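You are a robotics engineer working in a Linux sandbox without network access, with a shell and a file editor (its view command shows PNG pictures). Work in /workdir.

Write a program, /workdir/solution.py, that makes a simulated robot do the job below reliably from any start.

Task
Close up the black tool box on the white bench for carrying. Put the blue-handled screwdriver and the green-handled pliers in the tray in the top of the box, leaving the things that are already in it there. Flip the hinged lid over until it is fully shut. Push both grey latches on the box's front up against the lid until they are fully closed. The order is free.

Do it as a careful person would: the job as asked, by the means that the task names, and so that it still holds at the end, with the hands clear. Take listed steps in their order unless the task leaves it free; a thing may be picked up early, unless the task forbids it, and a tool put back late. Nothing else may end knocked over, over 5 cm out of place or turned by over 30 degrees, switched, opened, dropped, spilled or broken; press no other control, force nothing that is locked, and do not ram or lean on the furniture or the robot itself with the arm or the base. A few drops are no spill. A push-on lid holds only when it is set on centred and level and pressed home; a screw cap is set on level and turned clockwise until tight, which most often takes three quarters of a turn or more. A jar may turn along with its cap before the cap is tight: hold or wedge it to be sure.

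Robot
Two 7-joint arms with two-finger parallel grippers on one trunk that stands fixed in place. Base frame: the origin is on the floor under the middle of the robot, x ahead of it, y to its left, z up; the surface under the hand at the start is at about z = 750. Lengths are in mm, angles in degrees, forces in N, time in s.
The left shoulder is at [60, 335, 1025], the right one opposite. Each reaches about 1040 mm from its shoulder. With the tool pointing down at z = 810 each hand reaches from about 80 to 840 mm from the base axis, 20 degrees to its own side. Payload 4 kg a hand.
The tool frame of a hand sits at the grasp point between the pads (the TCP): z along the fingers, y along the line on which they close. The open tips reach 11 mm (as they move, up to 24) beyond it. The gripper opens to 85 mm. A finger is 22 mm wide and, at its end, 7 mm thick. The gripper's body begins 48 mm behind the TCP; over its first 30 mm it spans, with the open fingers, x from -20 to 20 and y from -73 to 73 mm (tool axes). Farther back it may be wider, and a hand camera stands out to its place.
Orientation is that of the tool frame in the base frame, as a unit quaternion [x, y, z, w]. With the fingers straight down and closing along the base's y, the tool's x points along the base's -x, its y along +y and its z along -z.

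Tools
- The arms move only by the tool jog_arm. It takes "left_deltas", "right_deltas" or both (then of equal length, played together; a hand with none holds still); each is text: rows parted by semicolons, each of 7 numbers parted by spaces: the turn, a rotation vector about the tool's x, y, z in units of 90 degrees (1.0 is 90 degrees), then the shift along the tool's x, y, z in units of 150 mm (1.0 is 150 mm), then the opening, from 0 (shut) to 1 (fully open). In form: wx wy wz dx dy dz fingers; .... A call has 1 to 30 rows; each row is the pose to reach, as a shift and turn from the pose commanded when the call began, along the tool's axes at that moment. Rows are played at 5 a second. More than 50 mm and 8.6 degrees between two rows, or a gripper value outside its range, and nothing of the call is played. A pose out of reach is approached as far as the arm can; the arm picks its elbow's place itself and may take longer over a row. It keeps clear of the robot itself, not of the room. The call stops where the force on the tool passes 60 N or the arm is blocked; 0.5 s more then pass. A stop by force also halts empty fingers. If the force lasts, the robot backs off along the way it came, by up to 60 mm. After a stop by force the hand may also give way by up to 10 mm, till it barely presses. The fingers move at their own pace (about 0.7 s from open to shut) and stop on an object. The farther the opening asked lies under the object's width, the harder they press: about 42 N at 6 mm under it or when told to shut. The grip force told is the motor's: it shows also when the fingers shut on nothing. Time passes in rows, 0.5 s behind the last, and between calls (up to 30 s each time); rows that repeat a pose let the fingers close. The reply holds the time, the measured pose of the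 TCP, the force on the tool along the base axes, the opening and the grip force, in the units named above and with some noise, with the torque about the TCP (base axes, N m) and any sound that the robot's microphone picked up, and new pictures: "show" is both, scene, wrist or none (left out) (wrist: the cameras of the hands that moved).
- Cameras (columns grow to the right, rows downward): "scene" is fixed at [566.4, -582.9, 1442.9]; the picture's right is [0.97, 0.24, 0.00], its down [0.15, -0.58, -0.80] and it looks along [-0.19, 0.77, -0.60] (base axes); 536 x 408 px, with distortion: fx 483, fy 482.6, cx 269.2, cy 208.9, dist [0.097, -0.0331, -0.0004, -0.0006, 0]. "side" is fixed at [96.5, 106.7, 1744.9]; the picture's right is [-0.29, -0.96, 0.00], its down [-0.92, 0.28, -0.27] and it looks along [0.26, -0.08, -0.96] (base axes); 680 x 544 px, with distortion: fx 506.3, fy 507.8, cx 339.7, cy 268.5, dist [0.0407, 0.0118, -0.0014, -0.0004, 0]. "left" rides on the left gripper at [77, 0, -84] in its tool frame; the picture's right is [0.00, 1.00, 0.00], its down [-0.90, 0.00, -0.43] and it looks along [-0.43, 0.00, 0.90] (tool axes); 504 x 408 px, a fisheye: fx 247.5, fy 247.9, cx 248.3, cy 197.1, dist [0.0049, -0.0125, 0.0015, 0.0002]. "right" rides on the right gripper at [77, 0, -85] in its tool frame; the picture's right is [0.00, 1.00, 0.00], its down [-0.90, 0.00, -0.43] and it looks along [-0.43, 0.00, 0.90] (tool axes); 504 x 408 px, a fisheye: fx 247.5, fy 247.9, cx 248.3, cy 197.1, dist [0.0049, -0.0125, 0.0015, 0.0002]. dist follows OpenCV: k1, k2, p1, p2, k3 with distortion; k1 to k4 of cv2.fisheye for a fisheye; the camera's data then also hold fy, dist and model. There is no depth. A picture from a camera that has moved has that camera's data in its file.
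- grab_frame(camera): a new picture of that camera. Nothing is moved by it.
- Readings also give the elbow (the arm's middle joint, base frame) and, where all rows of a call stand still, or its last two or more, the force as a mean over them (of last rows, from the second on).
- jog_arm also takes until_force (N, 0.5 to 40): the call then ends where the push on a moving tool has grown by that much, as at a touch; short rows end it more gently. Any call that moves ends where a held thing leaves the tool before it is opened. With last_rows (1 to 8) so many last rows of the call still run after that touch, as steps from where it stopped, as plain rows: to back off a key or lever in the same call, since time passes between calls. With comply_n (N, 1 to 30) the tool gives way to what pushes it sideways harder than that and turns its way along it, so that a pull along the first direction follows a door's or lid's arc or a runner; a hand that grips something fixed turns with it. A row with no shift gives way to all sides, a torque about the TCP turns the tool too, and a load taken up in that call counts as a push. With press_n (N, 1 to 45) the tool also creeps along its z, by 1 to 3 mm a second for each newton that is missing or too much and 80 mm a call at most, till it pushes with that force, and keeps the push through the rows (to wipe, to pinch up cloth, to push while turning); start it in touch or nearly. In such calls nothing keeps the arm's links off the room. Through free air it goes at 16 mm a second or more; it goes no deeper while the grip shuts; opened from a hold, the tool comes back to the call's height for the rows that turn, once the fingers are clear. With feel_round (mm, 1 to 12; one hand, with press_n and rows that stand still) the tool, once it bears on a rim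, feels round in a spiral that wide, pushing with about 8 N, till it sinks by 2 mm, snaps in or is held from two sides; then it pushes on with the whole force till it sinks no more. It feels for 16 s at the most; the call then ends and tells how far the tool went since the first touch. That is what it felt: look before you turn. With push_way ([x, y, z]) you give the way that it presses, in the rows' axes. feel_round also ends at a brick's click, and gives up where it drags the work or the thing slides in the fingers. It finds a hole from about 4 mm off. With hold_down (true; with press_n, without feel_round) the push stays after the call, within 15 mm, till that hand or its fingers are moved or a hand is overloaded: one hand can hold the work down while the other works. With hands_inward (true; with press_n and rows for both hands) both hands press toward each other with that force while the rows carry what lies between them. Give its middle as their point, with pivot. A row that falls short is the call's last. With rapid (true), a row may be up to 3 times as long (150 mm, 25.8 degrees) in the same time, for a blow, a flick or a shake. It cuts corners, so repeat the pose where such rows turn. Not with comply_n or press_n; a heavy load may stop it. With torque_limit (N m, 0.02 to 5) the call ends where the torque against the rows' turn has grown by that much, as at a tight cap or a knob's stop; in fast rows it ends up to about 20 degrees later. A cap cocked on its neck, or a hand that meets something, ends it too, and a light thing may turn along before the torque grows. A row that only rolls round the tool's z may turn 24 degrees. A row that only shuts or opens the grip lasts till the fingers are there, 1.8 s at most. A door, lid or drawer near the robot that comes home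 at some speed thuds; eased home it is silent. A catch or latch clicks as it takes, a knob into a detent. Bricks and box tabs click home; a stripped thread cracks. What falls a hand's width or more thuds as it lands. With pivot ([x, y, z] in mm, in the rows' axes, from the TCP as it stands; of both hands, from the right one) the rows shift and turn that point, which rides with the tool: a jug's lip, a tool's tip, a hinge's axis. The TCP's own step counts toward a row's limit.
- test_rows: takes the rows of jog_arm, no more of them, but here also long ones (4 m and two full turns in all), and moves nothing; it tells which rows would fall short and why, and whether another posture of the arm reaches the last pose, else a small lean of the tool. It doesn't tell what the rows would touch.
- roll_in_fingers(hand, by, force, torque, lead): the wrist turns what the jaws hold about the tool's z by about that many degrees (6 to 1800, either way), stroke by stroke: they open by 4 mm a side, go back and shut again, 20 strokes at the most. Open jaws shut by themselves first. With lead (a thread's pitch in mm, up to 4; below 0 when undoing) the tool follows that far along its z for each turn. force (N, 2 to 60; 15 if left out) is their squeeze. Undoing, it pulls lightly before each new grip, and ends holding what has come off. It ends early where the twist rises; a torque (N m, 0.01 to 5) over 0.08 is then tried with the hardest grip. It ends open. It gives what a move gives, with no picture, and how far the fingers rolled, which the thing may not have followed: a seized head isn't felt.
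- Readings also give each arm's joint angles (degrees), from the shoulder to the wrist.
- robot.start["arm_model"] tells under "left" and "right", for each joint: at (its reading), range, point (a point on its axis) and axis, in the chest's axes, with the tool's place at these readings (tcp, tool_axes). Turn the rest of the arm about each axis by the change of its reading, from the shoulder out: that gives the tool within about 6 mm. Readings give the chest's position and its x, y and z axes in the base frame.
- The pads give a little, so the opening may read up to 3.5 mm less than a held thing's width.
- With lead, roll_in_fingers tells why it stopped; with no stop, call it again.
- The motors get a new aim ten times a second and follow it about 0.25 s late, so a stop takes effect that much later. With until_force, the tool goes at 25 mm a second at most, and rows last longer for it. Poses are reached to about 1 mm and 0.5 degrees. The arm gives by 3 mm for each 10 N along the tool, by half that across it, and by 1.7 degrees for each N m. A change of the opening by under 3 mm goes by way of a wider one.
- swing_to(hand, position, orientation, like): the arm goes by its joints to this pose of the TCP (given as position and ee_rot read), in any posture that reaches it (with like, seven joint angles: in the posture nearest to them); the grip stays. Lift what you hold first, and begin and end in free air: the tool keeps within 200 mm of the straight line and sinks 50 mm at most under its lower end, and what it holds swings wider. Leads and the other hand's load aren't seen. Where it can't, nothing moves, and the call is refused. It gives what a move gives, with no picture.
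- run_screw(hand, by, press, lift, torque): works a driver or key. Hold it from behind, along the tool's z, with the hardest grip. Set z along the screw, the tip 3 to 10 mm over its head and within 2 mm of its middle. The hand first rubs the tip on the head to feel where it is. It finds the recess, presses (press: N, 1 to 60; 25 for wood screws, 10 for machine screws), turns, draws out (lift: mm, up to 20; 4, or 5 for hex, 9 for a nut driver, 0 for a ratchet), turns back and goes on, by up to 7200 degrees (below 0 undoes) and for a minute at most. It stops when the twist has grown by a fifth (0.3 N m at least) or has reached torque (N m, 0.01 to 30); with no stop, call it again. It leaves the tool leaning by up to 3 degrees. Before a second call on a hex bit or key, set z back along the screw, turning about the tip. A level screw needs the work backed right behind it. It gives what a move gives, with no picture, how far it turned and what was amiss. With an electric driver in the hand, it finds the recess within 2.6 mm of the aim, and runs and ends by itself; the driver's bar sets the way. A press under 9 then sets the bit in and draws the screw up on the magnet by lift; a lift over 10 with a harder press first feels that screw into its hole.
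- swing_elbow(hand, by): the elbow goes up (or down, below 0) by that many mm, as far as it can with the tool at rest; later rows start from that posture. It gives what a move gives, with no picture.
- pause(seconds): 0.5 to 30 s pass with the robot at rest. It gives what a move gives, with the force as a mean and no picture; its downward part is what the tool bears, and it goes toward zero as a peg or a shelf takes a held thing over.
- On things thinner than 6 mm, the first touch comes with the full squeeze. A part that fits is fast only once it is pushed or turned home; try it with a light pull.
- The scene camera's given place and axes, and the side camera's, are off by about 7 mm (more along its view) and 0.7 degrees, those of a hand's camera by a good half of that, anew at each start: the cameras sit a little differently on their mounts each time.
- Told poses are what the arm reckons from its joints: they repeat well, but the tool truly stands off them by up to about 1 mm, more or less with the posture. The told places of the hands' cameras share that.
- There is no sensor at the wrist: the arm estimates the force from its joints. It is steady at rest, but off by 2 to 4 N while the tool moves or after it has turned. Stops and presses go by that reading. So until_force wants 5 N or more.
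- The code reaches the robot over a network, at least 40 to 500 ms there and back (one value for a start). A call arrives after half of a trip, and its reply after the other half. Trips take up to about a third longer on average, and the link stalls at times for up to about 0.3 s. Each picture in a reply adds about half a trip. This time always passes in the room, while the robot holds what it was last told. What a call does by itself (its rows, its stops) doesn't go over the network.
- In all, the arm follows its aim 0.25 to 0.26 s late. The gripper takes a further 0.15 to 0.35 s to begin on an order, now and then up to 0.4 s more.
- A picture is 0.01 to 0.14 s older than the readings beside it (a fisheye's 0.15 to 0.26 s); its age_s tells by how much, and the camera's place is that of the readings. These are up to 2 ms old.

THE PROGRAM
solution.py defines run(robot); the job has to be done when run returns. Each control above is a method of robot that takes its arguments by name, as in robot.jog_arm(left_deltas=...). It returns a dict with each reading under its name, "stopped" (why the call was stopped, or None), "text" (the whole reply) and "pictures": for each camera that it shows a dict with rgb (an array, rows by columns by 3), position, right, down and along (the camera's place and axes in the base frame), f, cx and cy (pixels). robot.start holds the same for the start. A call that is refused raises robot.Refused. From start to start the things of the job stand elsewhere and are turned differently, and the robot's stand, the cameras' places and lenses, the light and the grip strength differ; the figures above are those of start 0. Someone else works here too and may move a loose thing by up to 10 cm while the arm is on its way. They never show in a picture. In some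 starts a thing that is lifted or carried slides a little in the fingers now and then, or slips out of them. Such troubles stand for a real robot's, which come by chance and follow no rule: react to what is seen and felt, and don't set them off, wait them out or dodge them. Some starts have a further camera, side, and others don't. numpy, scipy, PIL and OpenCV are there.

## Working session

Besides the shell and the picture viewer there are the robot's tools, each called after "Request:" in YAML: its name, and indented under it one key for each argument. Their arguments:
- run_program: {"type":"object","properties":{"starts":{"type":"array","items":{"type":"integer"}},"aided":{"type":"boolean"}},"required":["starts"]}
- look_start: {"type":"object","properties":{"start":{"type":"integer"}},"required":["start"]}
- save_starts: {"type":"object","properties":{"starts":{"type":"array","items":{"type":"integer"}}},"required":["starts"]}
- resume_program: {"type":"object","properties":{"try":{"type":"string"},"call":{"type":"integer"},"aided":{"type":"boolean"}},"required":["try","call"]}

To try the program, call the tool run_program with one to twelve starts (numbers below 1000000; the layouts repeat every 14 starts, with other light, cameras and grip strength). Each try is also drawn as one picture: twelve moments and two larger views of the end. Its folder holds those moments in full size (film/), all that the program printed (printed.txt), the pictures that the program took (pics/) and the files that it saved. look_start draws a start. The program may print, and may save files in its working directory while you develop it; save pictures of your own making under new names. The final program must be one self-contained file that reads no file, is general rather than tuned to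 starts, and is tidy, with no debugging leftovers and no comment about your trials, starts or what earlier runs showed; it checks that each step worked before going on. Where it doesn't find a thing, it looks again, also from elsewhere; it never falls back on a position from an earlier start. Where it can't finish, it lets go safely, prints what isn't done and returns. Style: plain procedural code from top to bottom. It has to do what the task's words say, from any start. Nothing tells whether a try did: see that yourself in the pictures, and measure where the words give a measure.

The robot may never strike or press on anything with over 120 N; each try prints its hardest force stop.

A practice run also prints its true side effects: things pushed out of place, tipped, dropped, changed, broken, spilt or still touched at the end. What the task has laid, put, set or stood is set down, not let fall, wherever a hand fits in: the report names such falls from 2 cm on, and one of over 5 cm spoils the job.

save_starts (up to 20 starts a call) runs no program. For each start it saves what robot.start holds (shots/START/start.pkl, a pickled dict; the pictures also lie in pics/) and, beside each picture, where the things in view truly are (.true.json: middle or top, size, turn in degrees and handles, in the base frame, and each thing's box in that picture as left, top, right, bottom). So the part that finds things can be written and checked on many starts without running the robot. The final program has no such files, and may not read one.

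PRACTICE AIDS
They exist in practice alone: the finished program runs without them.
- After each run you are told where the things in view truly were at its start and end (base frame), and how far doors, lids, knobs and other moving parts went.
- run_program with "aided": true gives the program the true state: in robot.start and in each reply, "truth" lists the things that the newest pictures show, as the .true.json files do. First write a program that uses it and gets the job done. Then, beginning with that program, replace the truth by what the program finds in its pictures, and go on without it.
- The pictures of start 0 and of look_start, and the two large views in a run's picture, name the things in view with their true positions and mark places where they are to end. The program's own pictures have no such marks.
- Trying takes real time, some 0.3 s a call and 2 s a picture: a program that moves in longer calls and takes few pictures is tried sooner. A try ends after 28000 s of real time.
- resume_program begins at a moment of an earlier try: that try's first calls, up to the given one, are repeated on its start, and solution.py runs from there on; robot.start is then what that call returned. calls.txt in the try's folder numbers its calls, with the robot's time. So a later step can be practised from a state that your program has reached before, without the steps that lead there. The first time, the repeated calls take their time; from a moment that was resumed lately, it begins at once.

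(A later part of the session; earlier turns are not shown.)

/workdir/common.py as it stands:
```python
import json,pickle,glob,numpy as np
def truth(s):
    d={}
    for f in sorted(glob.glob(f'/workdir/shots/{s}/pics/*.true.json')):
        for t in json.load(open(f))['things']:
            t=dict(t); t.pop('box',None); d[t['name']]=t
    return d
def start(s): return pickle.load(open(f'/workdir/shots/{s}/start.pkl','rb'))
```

View /workdir/pics/hands.png

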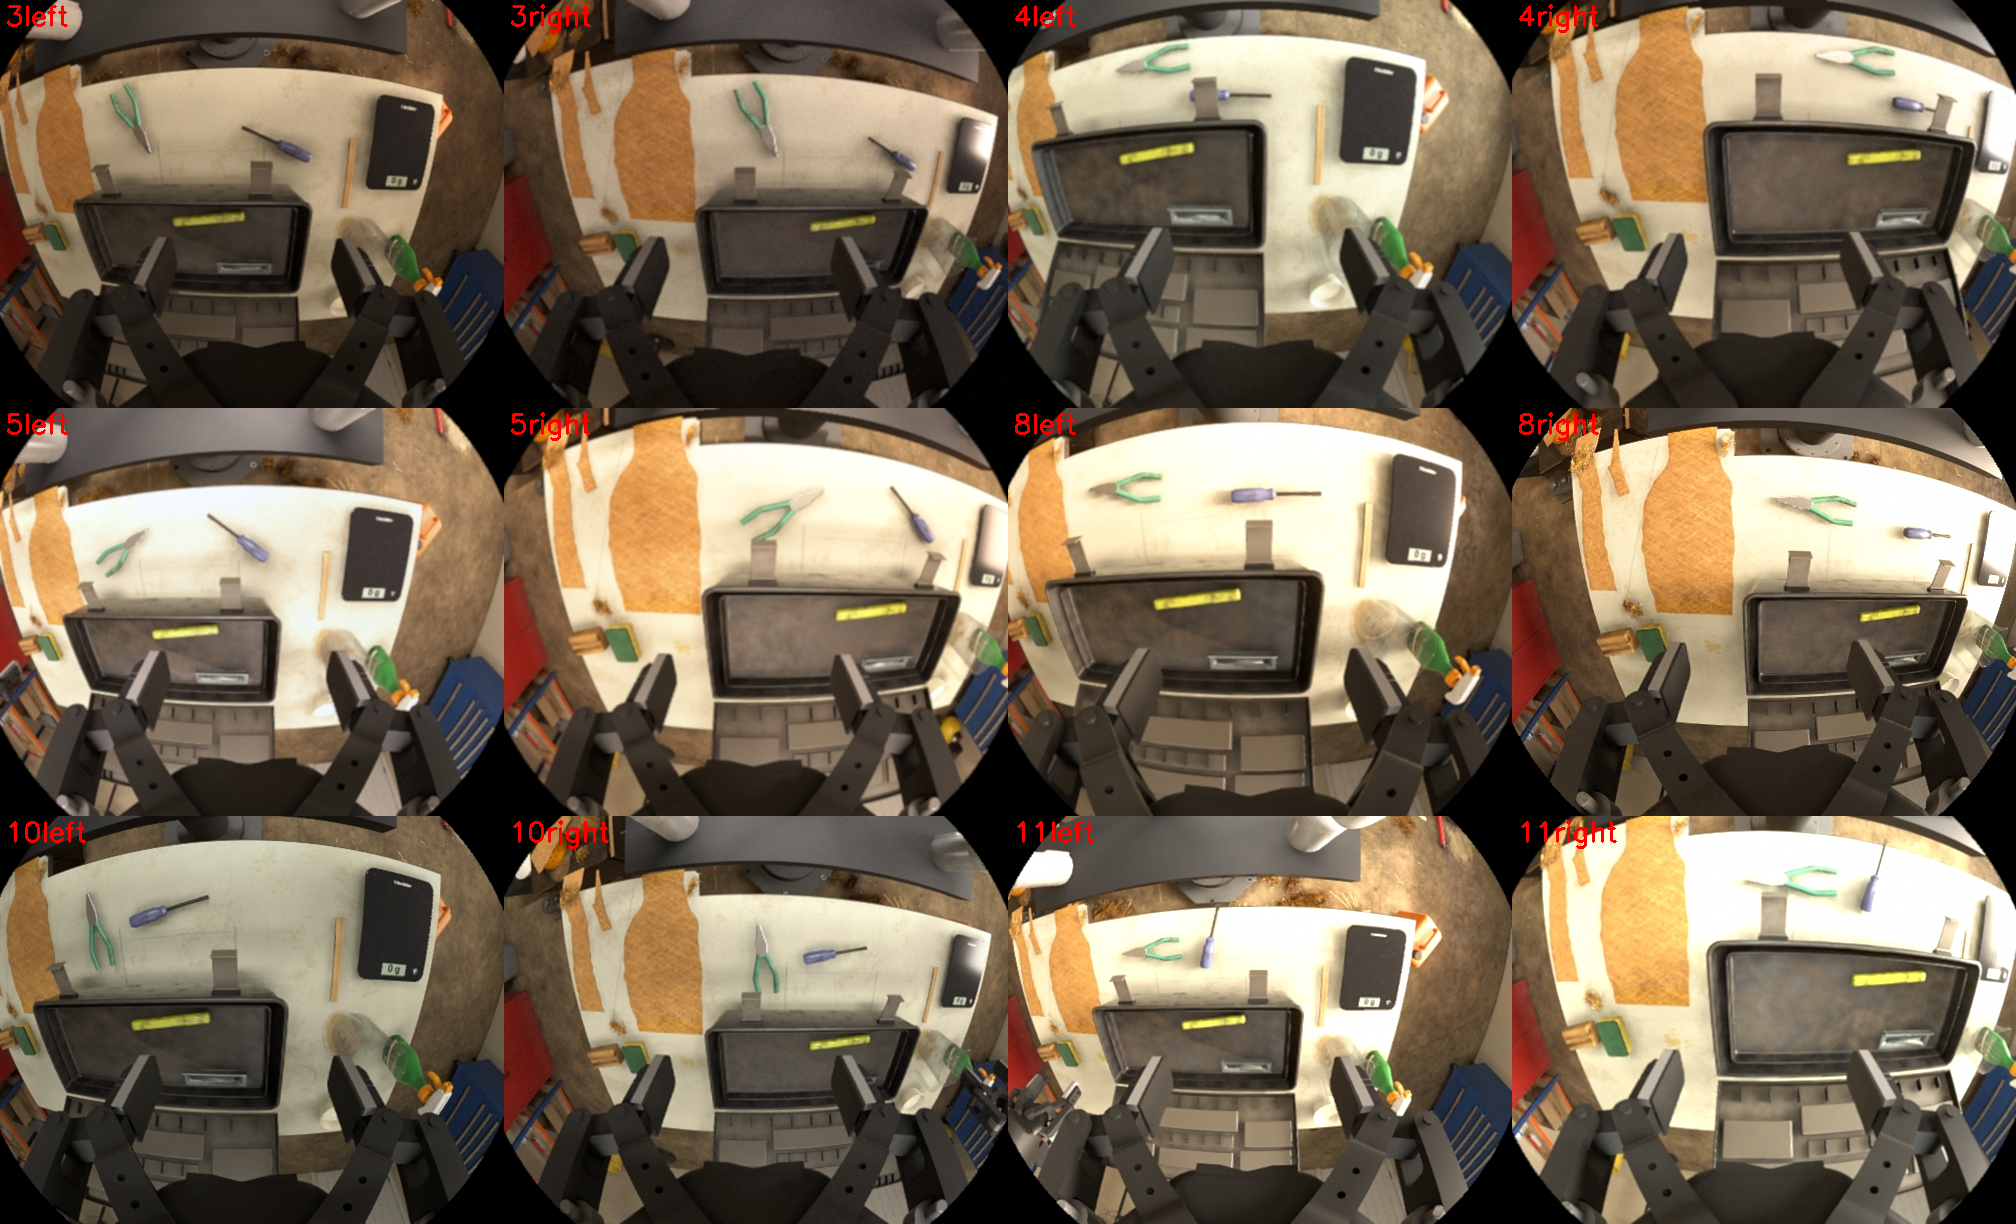

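View /workdir/pics/lid.png

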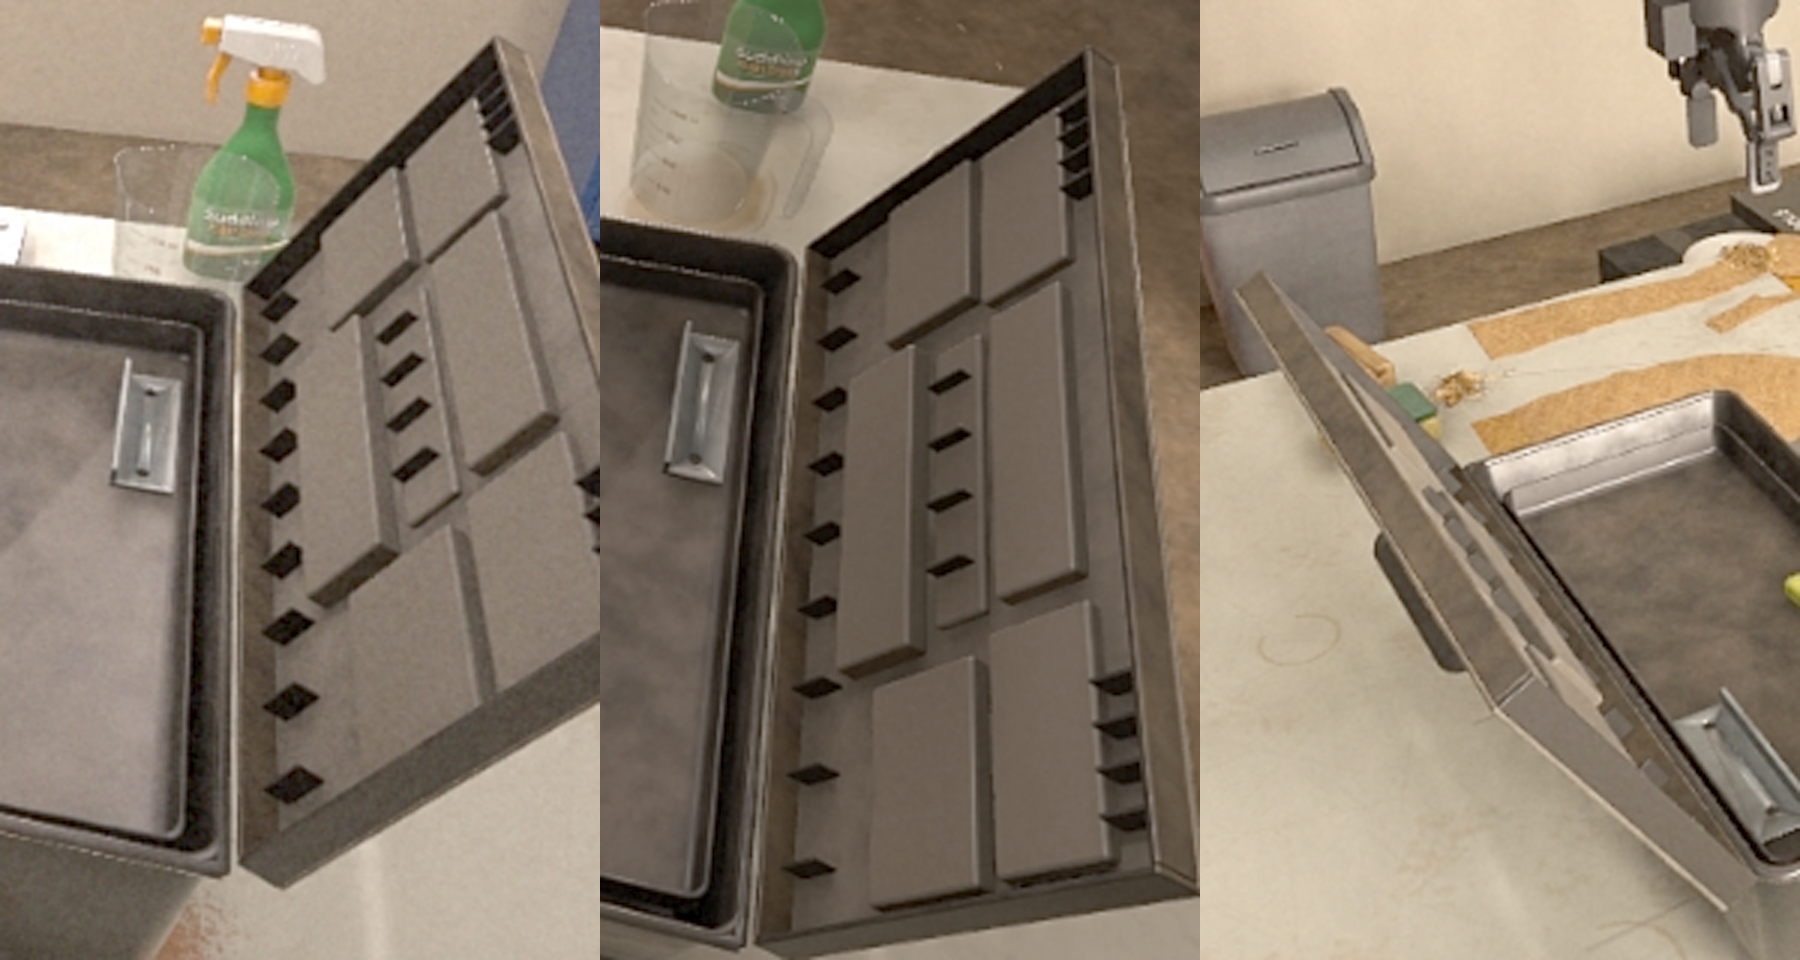

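```bash
cd /workdir && cat >> common.py <<'E'
import cv2
from PIL import Image
from scipy.spatial.transform import Rotation as Rot
def project(p,P):
    P=np.asarray(P,float); d=P-p['position']
    x,y,z=d@p['right'],d@p['down'],d@p['along']
    k=p.get('dist',np.zeros(5)); fy=p.get('fy',p['f'])
    if p.get('model')=='fisheye':
        r=np.hypot(x,y)+1e-9; t=np.arctan2(r,z); t2=t*t
        s=t*(1+t2*(k[0]+t2*(k[1]+t2*(k[2]+t2*k[3]))))/r
        u,v=x*s,y*s
    else:
        a,b=x/z,y/z; r2=a*a+b*b; s=1+r2*(k[0]+r2*(k[1]+r2*k[4]))
        u=a*s+2*k[2]*a*b+k[3]*(r2+2*a*a); v=b*s+k[2]*(r2+2*b*b)+2*k[3]*a*b
    return np.stack([p['cx']+p['f']*u,p['cy']+fy*v],-1)
def plane(p,o,ex,ey,w,h,res):
    "picture resampled on a plane; o is the top left corner"
    i,j=np.meshgrid(np.arange(int(w/res))*res,np.arange(int(h/res))*res)
    P=np.array(o,float)+i[...,None]*np.array(ex,float)+j[...,None]*np.array(ey,float)
    uv=project(p,P).astype(np.float32)
    return cv2.remap(p['rgb'],uv[...,0],uv[...,1],cv2.INTER_CUBIC)
def gam(a,g=0.6): return (255*(a/255.)**g).astype(np.uint8)
def save(a,n): Image.fromarray(a).save('/workdir/pics/'+n+'.png')
def grid(im,res,step=20,x0=0,y0=0):
    im=im.copy(); o=im.copy()
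    for i in range(0,int(im.shape[1]*res),step):
        cv2.line(o,(int(i/res),0),(int(i/res),9999),(0,255,255),1)
    for i in range(0,int(im.shape[0]*res),step):
        cv2.line(o,(0,int(i/res)),(9999,int(i/res)),(0,255,255),1)
    im=cv2.addWeighted(im,0.75,o,0.25,0)
    return im
E
python3 -c "
from common import *
ims=[]
for s,h in ((0,'right'),(3,'right'),(11,'left'),(14,'right'),(12,'left')):
    st=start(s); p=st['pictures']['scene']; t=np.array(st[h+'_position'])
    ims.append(grid(gam(plane(p,t+[-120,0,260],[1,0,0],[0,0,-1],220,300,0.6)),0.6))
save(np.hstack(ims),'grip')
"
```

```text
(no output)
```

View /workdir/pics/grip.png

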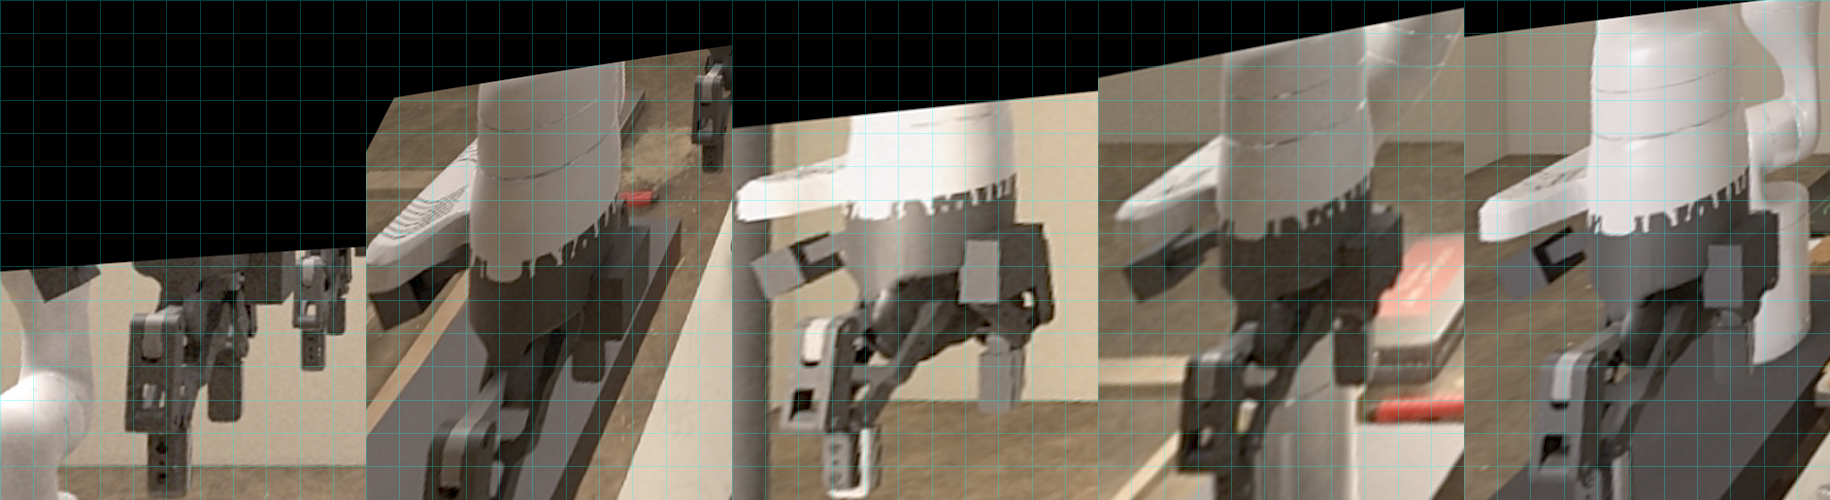

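```bash
mkdir -p /workdir/dev && cd /workdir && cat > dev/lib0.py <<'E'
import pickle
import numpy as np
from scipy.spatial.transform import Rotation as Rot
S={}
def unit(v):
    v=np.asarray(v,float); return v/np.linalg.norm(v)
def frame(z,x):
    z=unit(z); y=unit(np.cross(z,x)); return np.column_stack([np.cross(y,z),y,z])
DOWN=frame([0,0,-1],[-1,0,0])
def pose(h):
    r=S['r']; return np.array(r[h+'_position'],float),Rot.from_quat(r[h+'_ee_rot']).as_matrix()
def init(robot):
    S['robot']=robot; S['r']=robot.start; S['open']={h:min(85,robot.start[h+'_opening']) for h in('left','right')}; S['n']=0
def move(h,way,step=40,turn=8,hold=0,**kw):
    p0,R0=pose(h); p,R=p0,R0; seq=[]
    for w in way:
        q=np.array(w[0],float) if w[0] is not None else p; Q=w[1] if w[1] is not None else R
        if len(w)>2: S['open'][h]=w[2]
        rv=Rot.from_matrix(R.T@Q).as_rotvec()
        n=int(max(1,np.ceil(np.linalg.norm(q-p)/step),np.ceil(np.degrees(np.linalg.norm(rv))/turn)))
        for i in range(1,n+1): seq.append((p+(q-p)*i/n,R@Rot.from_rotvec(rv*i/n).as_matrix(),S['open'][h]))
        p,R=q,Q
    seq+=[seq[-1]]*hold
    while seq:
        part,seq=seq[:30],seq[30:]
        p0,R0=pose(h)
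        rows=';'.join(' '.join('%.5f'%v for v in [*(Rot.from_matrix(R0.T@Q).as_rotvec()/(np.pi/2)),*(R0.T@(q-p0)/150),o/85]) for q,Q,o in part)
        r=S['robot'].jog_arm(**{h+'_deltas':rows},**kw); S['r']=r
        a,A=pose(h)
        print(h,'t',r['time_s'],'at',a,'err',np.round(a-part[-1][0],1),round(np.degrees(Rot.from_matrix(A.T@part[-1][1]).magnitude()),1),'F',r[h+'_contact_force'],'o',r[h+'_opening'],'q',r[h+'_joint angles'],r['stopped'],[l for l in r['text'].split('\n') if not l.startswith(('left_','right_','chest','time_s'))])
        if r['stopped']: break
    return r
def snap(c,name):
    r=S['robot'].grab_frame(camera=c)
    d=dict(S['r']); d['pictures']=r['pictures']; d['truth']=r.get('truth'); d['gtext']=r['text']; d['keys']=list(r)
    pickle.dump(d,open(name+'.pkl','wb'))
    return r
E
cat dev/lib0.py - > solution.py <<'E'
def run(robot):
    init(robot)
    move('right',[([400,-150,1100],DOWN)])
    a=np.radians(25.5)
    L=frame([0,-np.cos(a),np.sin(a)],[0,0,1])
    L=frame([0,-1,0],[-1,0,0])
    move('left',[([400,100,1190],L)],hold=2)
    snap('left','g_side')
    Y=frame([0,0,-1],[0,-1,0])
    move('right',[(None,Y)],hold=2); snap('left','g_85')
    move('right',[(None,Y,40)],hold=6); snap('left','g_40')
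    move('right',[(None,Y,0)],hold=6); snap('left','g_0')
    move('left',[([380,300,1200],DOWN)])
    move('right',[([400,-250,1050],DOWN,85)])
    H=frame([0.3,1,-0.15],[-1,0,0])
    move('right',[([400,-250,1000],H),([440,-215,870],H)],hold=2); snap('right','latch_side')
    H=frame([0.0,1,-0.1],[-1,0,0])
    move('right',[([490,-215,850],H)],hold=2); snap('right','latch_side2')
    move('right',[([700,-260,980],H)],hold=2); snap('right','lid_side')
    print(S['r']['text'])
E
```

```text
(no output)
```

Request:
run_program:
  starts: [0]
  aided: true

```text
start 0: the program ran to its end; ended at 29 s after 17 calls; force stops 0; side effects: none; picture: runs/002_start0/film.png
truly, at the start (base frame, mm): blue screwdriver middle [298.0, 201.0, 762.0], turned 19.0 degrees; tool box tray top [540.0, 85.0, 836.0], turned 90.0 degrees; green pliers middle [359.0, -59.0, 756.0], turned 95.0 degrees; tool box lid middle [728.0, 85.0, 975.0], turned to 119.0 degrees (shut 0.0, open 119.0); left tool box latch middle [388.0, -65.0, 860.0], turned to 75.4 degrees (shut 0.0, open 165.0); right tool box latch middle [388.0, 235.0, 860.0], turned to 75.4 degrees (shut 0.0, open 165.0); marking crayon middle [482.0, 134.0, 843.0], turned 96.0 degrees; steel bracket middle [606.0, 205.0, 844.0], turned 90.0 degrees; tool tray middle [540.0, 85.0, 847.0], turned 90.0 degrees; wooden stirring stick middle [460.0, 385.0, 753.0], turned 2.0 degrees; open tool box middle [538.0, 85.0, 815.0], turned 90.0 degrees; measuring jug middle [635.0, 440.0, 822.0], turned -30.0 degrees; water spray trigger middle [629.0, 570.0, 930.0], turned to -0.0 degrees (shut 0.0, open 20.0)
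truly, at the end (base frame, mm): blue screwdriver middle [298.0, 201.0, 762.0], turned 19.0 degrees; tool box tray top [540.0, 85.0, 836.0], turned 90.0 degrees; green pliers middle [359.0, -59.0, 756.0], turned 95.0 degrees; tool box lid middle [728.0, 85.0, 975.0], turned to 119.0 degrees (shut 0.0, open 119.0); left tool box latch middle [388.0, -65.0, 860.0], turned to 75.4 degrees (shut 0.0, open 165.0); right tool box latch middle [388.0, 235.0, 860.0], turned to 75.4 degrees (shut 0.0, open 165.0); sponge middle [650.0, -445.0, 766.0]; fine coir wisp middle [559.0, -490.0, 754.0]; wooden pressing block middle [650.0, -555.0, 770.0], turned -78.0 degrees; long coir sheet middle [375.0, -329.0, 751.0], its own corners [[176.0, -264.0, 751.0], [178.0, -364.0, 751.0], [572.0, -426.0, 751.0], [579.0, -246.0, 751.0]], 100% lying open; pale coir ply middle [365.0, -329.0, 752.0], its own corners [[196.0, -265.0, 752.0], [199.0, -364.0, 752.0], [532.0, -426.0, 752.0], [537.0, -243.0, 752.0]], 100% lying open; marking crayon middle [482.0, 134.0, 843.0], turned 96.0 degrees; tool tray middle [540.0, 85.0, 847.0], turned 90.0 degrees; open tool box middle [538.0, 85.0, 815.0], turned 90.0 degrees; steel bracket middle [606.0, 205.0, 844.0], turned 90.0 degrees
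truly, parts that move: tool box lid turns from 0 (shut) to 119 (open) degrees: 119 at the start, 119 to 119 on the way, 119 at the end; left tool box latch turns from 0 (shut) to 165 (open) degrees: 75.4 at the start, 75.4 to 75.4 on the way, 75.4 at the end; right tool box latch turns from 0 (shut) to 165 (open) degrees: 75.4 at the start, 75.4 to 75.4 on the way, 75.4 at the end; water spray trigger turns from 0 (shut) to 20 (open) degrees: -0 at the start, -0 to -0 on the way, -0 at the end
, 117.4, 175.4] None ['right hand out of reach, approached as far as the arm can: row 1 (row 1: joint 6, 7 at its end (1 is at the shoulder); short by 1.0 mm and 6.0 degrees)', "right joints allow a turn about the tool's z of: [360.0, 0.0]"]
right t 15.1 at [ 396.9 -148.6 1097.7] err [-1.5  0.8 -1.1] 5.0 F [2.8, 1.0, 2.4] o 0.0 q [-13.4, 57.1, -119.8, 85.3, 55.5, 117.3, 175.5] None ['right hand out of reach, approached as far as the arm can: row 1 (row 1: joint 6, 7 at its end (1 is at the shoulder); short by 1.0 mm and 5.0 degrees)', "right joints allow a turn about the tool's z of: [360.0, 0.0]"]
left t 18.1 at [ 378.9  299.3 1198.7] err [-1.1 -0.7 -1.3] 0.6 F [0.6, -1.0, -1.3] o 85.2 q [-53.9, 30.4, -107.3, 75.3, 31.0, 111.1, 135.9] None ["left joints allow a turn about the tool's z of: [50.0, -340.0]"]
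right t 20.9 at [ 400.1 -249.8 1050. ] err [0.1 0.2 0. ] 0.5 F [2.0, 2.1, 0.4] o 85.2 q [-41.8, 45.2, -105.7, 97.9, 43.5, 95.1, 115.0] None ["right joints allow a turn about the tool's z of: [340.0, -80.0]"]
right t 24.9 at [ 438.8 -215.2  869.2] err [-1.2 -0.2 -0.8] 0.3 F [3.0, -2.5, -1.3] o 85.2 q [-79.7, 118.3, -89.3, 122.1, 56.4, 40.4, 148.9] None ["right joints allow a turn about the tool's z of: [360.0, -30.0]"]
right t 26.6 at [ 490.6 -215.1  850.4] err [ 0.6 -0.1  0.4] 0.2 F [3.1, -1.4, -2.9] o 85.2 q [-62.9, 120.3, -98.9, 95.5, 41.3, 64.3, 165.5] None ["right joints allow a turn about the tool's z of: [360.0, -10.0]"]
right t 29.1 at [ 699.4 -258.5  980.1] err [-0.6  1.5  0.1] 0.0 F [3.4, -1.8, -2.2] o 85.2 q [-35.7, 99.5, -112.6, 43.0, 29.4, 87.1, 171.7] None ["right joints allow a turn about the tool's z of: [360.0, -10.0]"]
time_s: 29.1
left_position: [378.9, 299.2, 1198.6]
left_ee_rot: [-0.004, 1.0, -0.002, 0.0]
left_contact_force: [1.1, 0.2, 0.7]
left_mean force: [1.17, 0.17, 0.62]
left_torque: [-0.04, 0.13, 0.01]
left_opening: 85.2
left_grip_force: 0.1
left_joint angles: [-53.8, 30.4, -107.2, 75.3, 31.0, 111.1, 135.9]
left_elbow: [172.1, 504.9, 1390.9]
right_position: [699.4, -258.5, 980.1]
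right_ee_rot: [0.0, 0.741, 0.671, 0.0]
right_contact_force: [3.4, -1.8, -2.2]
right_mean force: [3.65, -2.4, -2.2]
right_torque: [0.09, 0.03, 0.51]
right_opening: 85.2
right_grip_force: 0.0
right_joint angles: [-35.7, 99.5, -112.6, 43.0, 29.4, 87.1, 171.7]
right_elbow: [390.1, -584.1, 960.9]
right joints allow a turn about the tool's z of: [360.0, -10.0]
chest position: [-0.0, 0.0, 1024.9]
chest axes: [[1.0, 0.0, 0.0], [0.0, 1.0, 0.0], [0.0, 0.0, 1.0]]
```

```bash
cd /workdir && ls runs/002_start0 runs/002_start0/*/ && head -8 runs/002_start0/printed.txt | cut -c1-400; head -5 runs/002_start0/calls.txt | cut -c1-200; python3 -c "
from common import *
L=lambda n: pickle.load(open(f'runs/002_start0/{n}.pkl','rb'))
print(L('g_side')['keys'],L('g_side')['gtext'])
ims=[]
for n in ('g_side','g_85','g_40','g_0'):
    d=L(n); t=np.array(d['right_position']); R=Rot.from_quat(d['right_ee_rot']).as_matrix(); p=d['pictures']['left']
    ex=R[:,0] if n=='g_side' else R[:,1]
    im=grid(gam(plane(p,t-120*ex-260*R[:,2],ex,R[:,2],240,300,0.5)),0.5)
    cv2.circle(im,(240,520),3,(255,0,0),-1); ims.append(im)
save(np.hstack(ims),'grip')
save(np.hstack([gam(L(n)['pictures']['right']['rgb']) for n in ('latch_side','latch_side2','lid_side')]),'a')
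"
```

```text
runs/002_start0:
calls.txt
film
film.png
g_0.pkl
g_40.pkl
g_85.pkl
g_side.pkl
latch_side.pkl
latch_side2.pkl
lid_side.pkl
pics
printed.txt
solution.py

runs/002_start0/film/:
00_0s.png
01_0s.png
02_9s.png
03_9s.png
04_14s.png
05_14s.png
06_21s.png
07_21s.png
08_27s.png
09_27s.png
10_29s.png
11_29s.png

runs/002_start0/pics/:
000_left.json
000_left.png
000_right.json
000_right.png
000_scene.json
000_scene.png
000_side.json
000_side.png
004_left.json
004_left.png
006_left.json
006_left.png
009_left.json
009_left.png
011_left.json
011_left.png
016_right.json
016_right.png
019_right.json
019_right.png
021_right.json
021_right.png
right t 1.5 at [ 399.7 -150.5 1100.1] err [-0.3 -0.5  0.1] 0.2 F [1.7, 1.0, -0.6] o 85.2 q [28.6, 9.7, 1.3, 85.8, -0.3, 84.5, 152.6] None ["right joints allow a turn about the tool's z of: [340.0, -20.0]"]
left t 8.6 at [ 400.4  100.8 1190. ] err [0.4 0.8 0. ] 0.5 F [0.9, -2.1, 1.0] o 85.2 q [-55.8, 82.2, -115.0, 116.9, 16.1, 30.1, 140.9] None ["left joints allow a turn about the tool's z of: [90.0, -360.0]"]
right t 12.3 at [ 399.6 -149.7 1098.6] err [ 0.   0.2 -1.6] 5.9 F [1.6, 0.9, 2.7] o 85.2 q [-13.6, 57.2, -119.8, 84.8, 55.7, 117.4, 175.3] None ['right hand out of reach, approached as far as the arm can: row 12 (row 12: joint 6, 7 at its end (1 is at the shoulder); short by 1.0 mm and 6.0 degrees)', "right joints allow a turn about the tool's z of: [360.0, 0.0]"]
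right t 13.7 at [ 398.4 -149.4 1098.8] err [-1.2  0.3  0.2] 5.5 F [1.8, 1.4, 2.6] o 40.0 q [-13.5, 57.0, -119.8, 85.0, 55.6, 117.4, 175.4] None ['right hand out of reach, approached as far as the arm can: row 1 (row 1: joint 6, 7 at its end (1 is at the shoulder); short by 1.0 mm and 6.0 degrees)', "right joints allow a turn about the tool's z of: [360.0, 0.0]"]
right t 15.1 at [ 396.9 -148.6 1097.7] err [-1.5  0.8 -1.1] 5.0 F [2.8, 1.0, 2.4] o 0.0 q [-13.4, 57.1, -119.8, 85.3, 55.5, 117.3, 175.5] None ['right hand out of reach, approached as far as the arm can: row 1 (row 1: joint 6, 7 at its end (1 is at the shoulder); short by 1.0 mm and 5.0 degrees)', "right joints allow a turn about the tool's z of: [360.0, 0.0]"]
left t 18.1 at [ 378.9  299.3 1198.7] err [-1.1 -0.7 -1.3] 0.6 F [0.6, -1.0, -1.3] o 85.2 q [-53.9, 30.4, -107.3, 75.3, 31.0, 111.1, 135.9] None ["left joints allow a turn about the tool's z of: [50.0, -340.0]"]
right t 20.9 at [ 400.1 -249.8 1050. ] err [0.1 0.2 0. ] 0.5 F [2.0, 2.1, 0.4] o 85.2 q [-41.8, 45.2, -105.7, 97.9, 43.5, 95.1, 115.0] None ["right joints allow a turn about the tool's z of: [340.0, -80.0]"]
right t 24.9 at [ 438.8 -215.2  869.2] err [-1.2 -0.2 -0.8] 0.3 F [3.0, -2.5, -1.3] o 85.2 q [-79.7, 118.3, -89.3, 122.1, 56.4, 40.4, 148.9] None ["right joints allow a turn about the tool's z of: [360.0, -30.0]"]
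1 1.5 s jog_arm
2 8.6 s jog_arm
3 8.7 s grab_frame
4 12.3 s jog_arm
5 12.4 s grab_frame
['stopped', 'text', 'taken', 'truth', 'pictures'] taken
```

View /workdir/pics/grip.png

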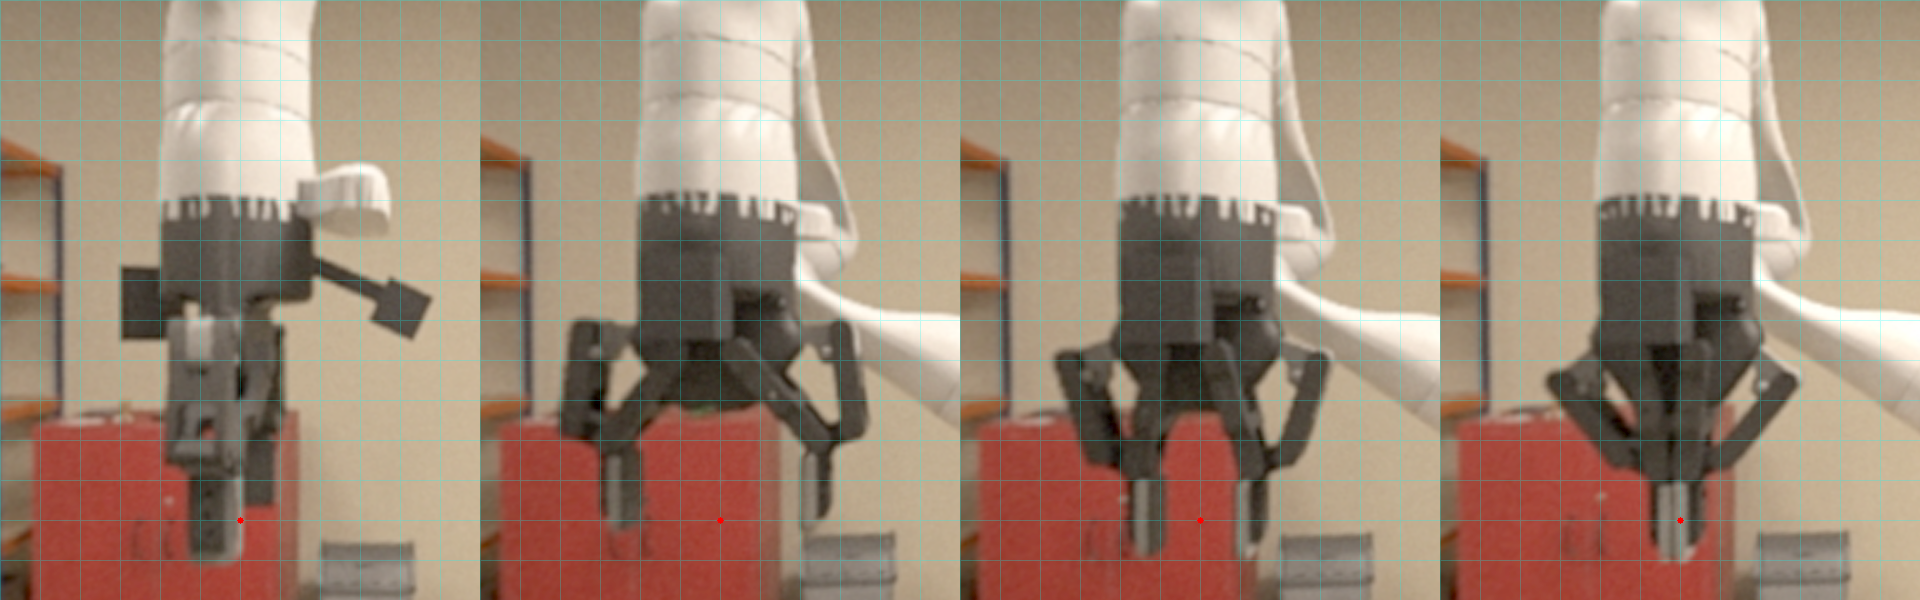

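View /workdir/pics/a.png

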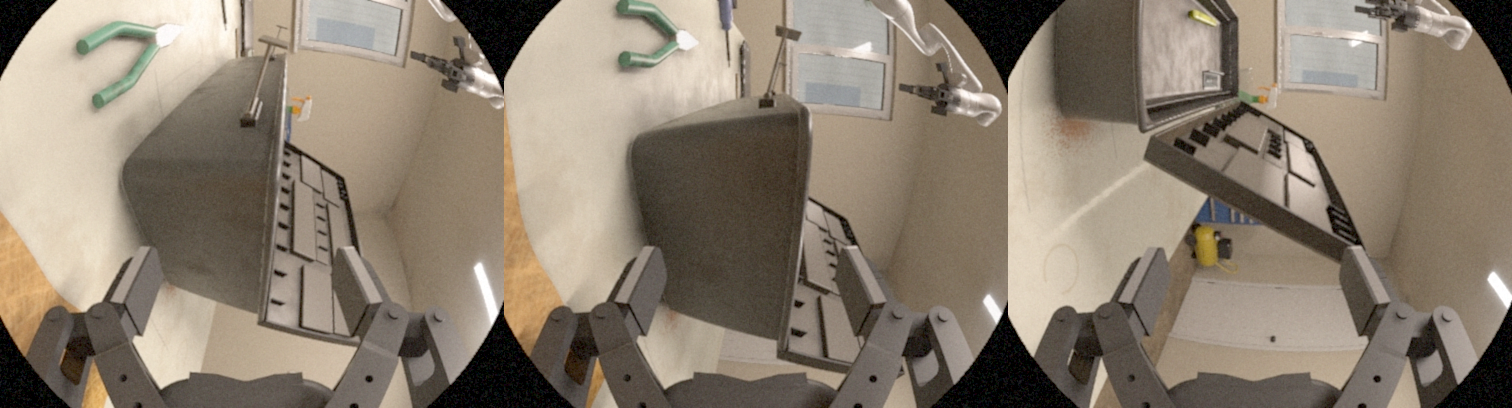

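```bash
cd /workdir && python3 -c "
from common import *
L=lambda n: pickle.load(open(f'runs/002_start0/{n}.pkl','rb'))
ims=[]
for n in ('latch_side','latch_side2'):
    p=L(n)['pictures']['right']
    im=grid(gam(plane(p,[341,-85,911],[1,0,0],[0,0,-1],100,100,0.2)),0.2,10); cv2.circle(im,(400,300),3,(255,0,0),-1); ims.append(im)
p=L('lid_side')['pictures']['right']
a=np.radians(29);u=np.array([np.sin(a),0,np.cos(a)]);n=np.array([np.cos(a),0,-np.sin(a)])
im=grid(gam(plane(p,np.array([655,-155,882])+260*u-60*n,n,-u,150,300,0.6)),0.6,20); ims.append(im)
p=L('latch_side2')['pictures']['right']
im=grid(gam(plane(p,np.array([403,-150,980]),[1,0,0],[0,0,-1],280,300,0.6)),0.6,20); ims.append(im)
save(np.hstack(ims),'a')
ims=[]
for s,c in ((8,'left'),(8,'right'),(5,'right')):
    p=start(s)['pictures'][c]; t=truth(s)
    for n,z in (('green pliers',757),('blue screwdriver',762)):
        o=t[n]; a=np.radians(o['yaw']); ex=np.array([np.cos(a),np.sin(a),0]); ey=np.array([np.sin(a),-np.cos(a),0])
        ims.append(grid(plane(p,np.array(o['centre'])-100*ex-60*ey,ex,ey,200,120,0.4),0.4))
save(np.hstack([np.vstack(ims[i:i+2]) for i in (0,2,4)]),'b')
"
```

```text
(no output)
```

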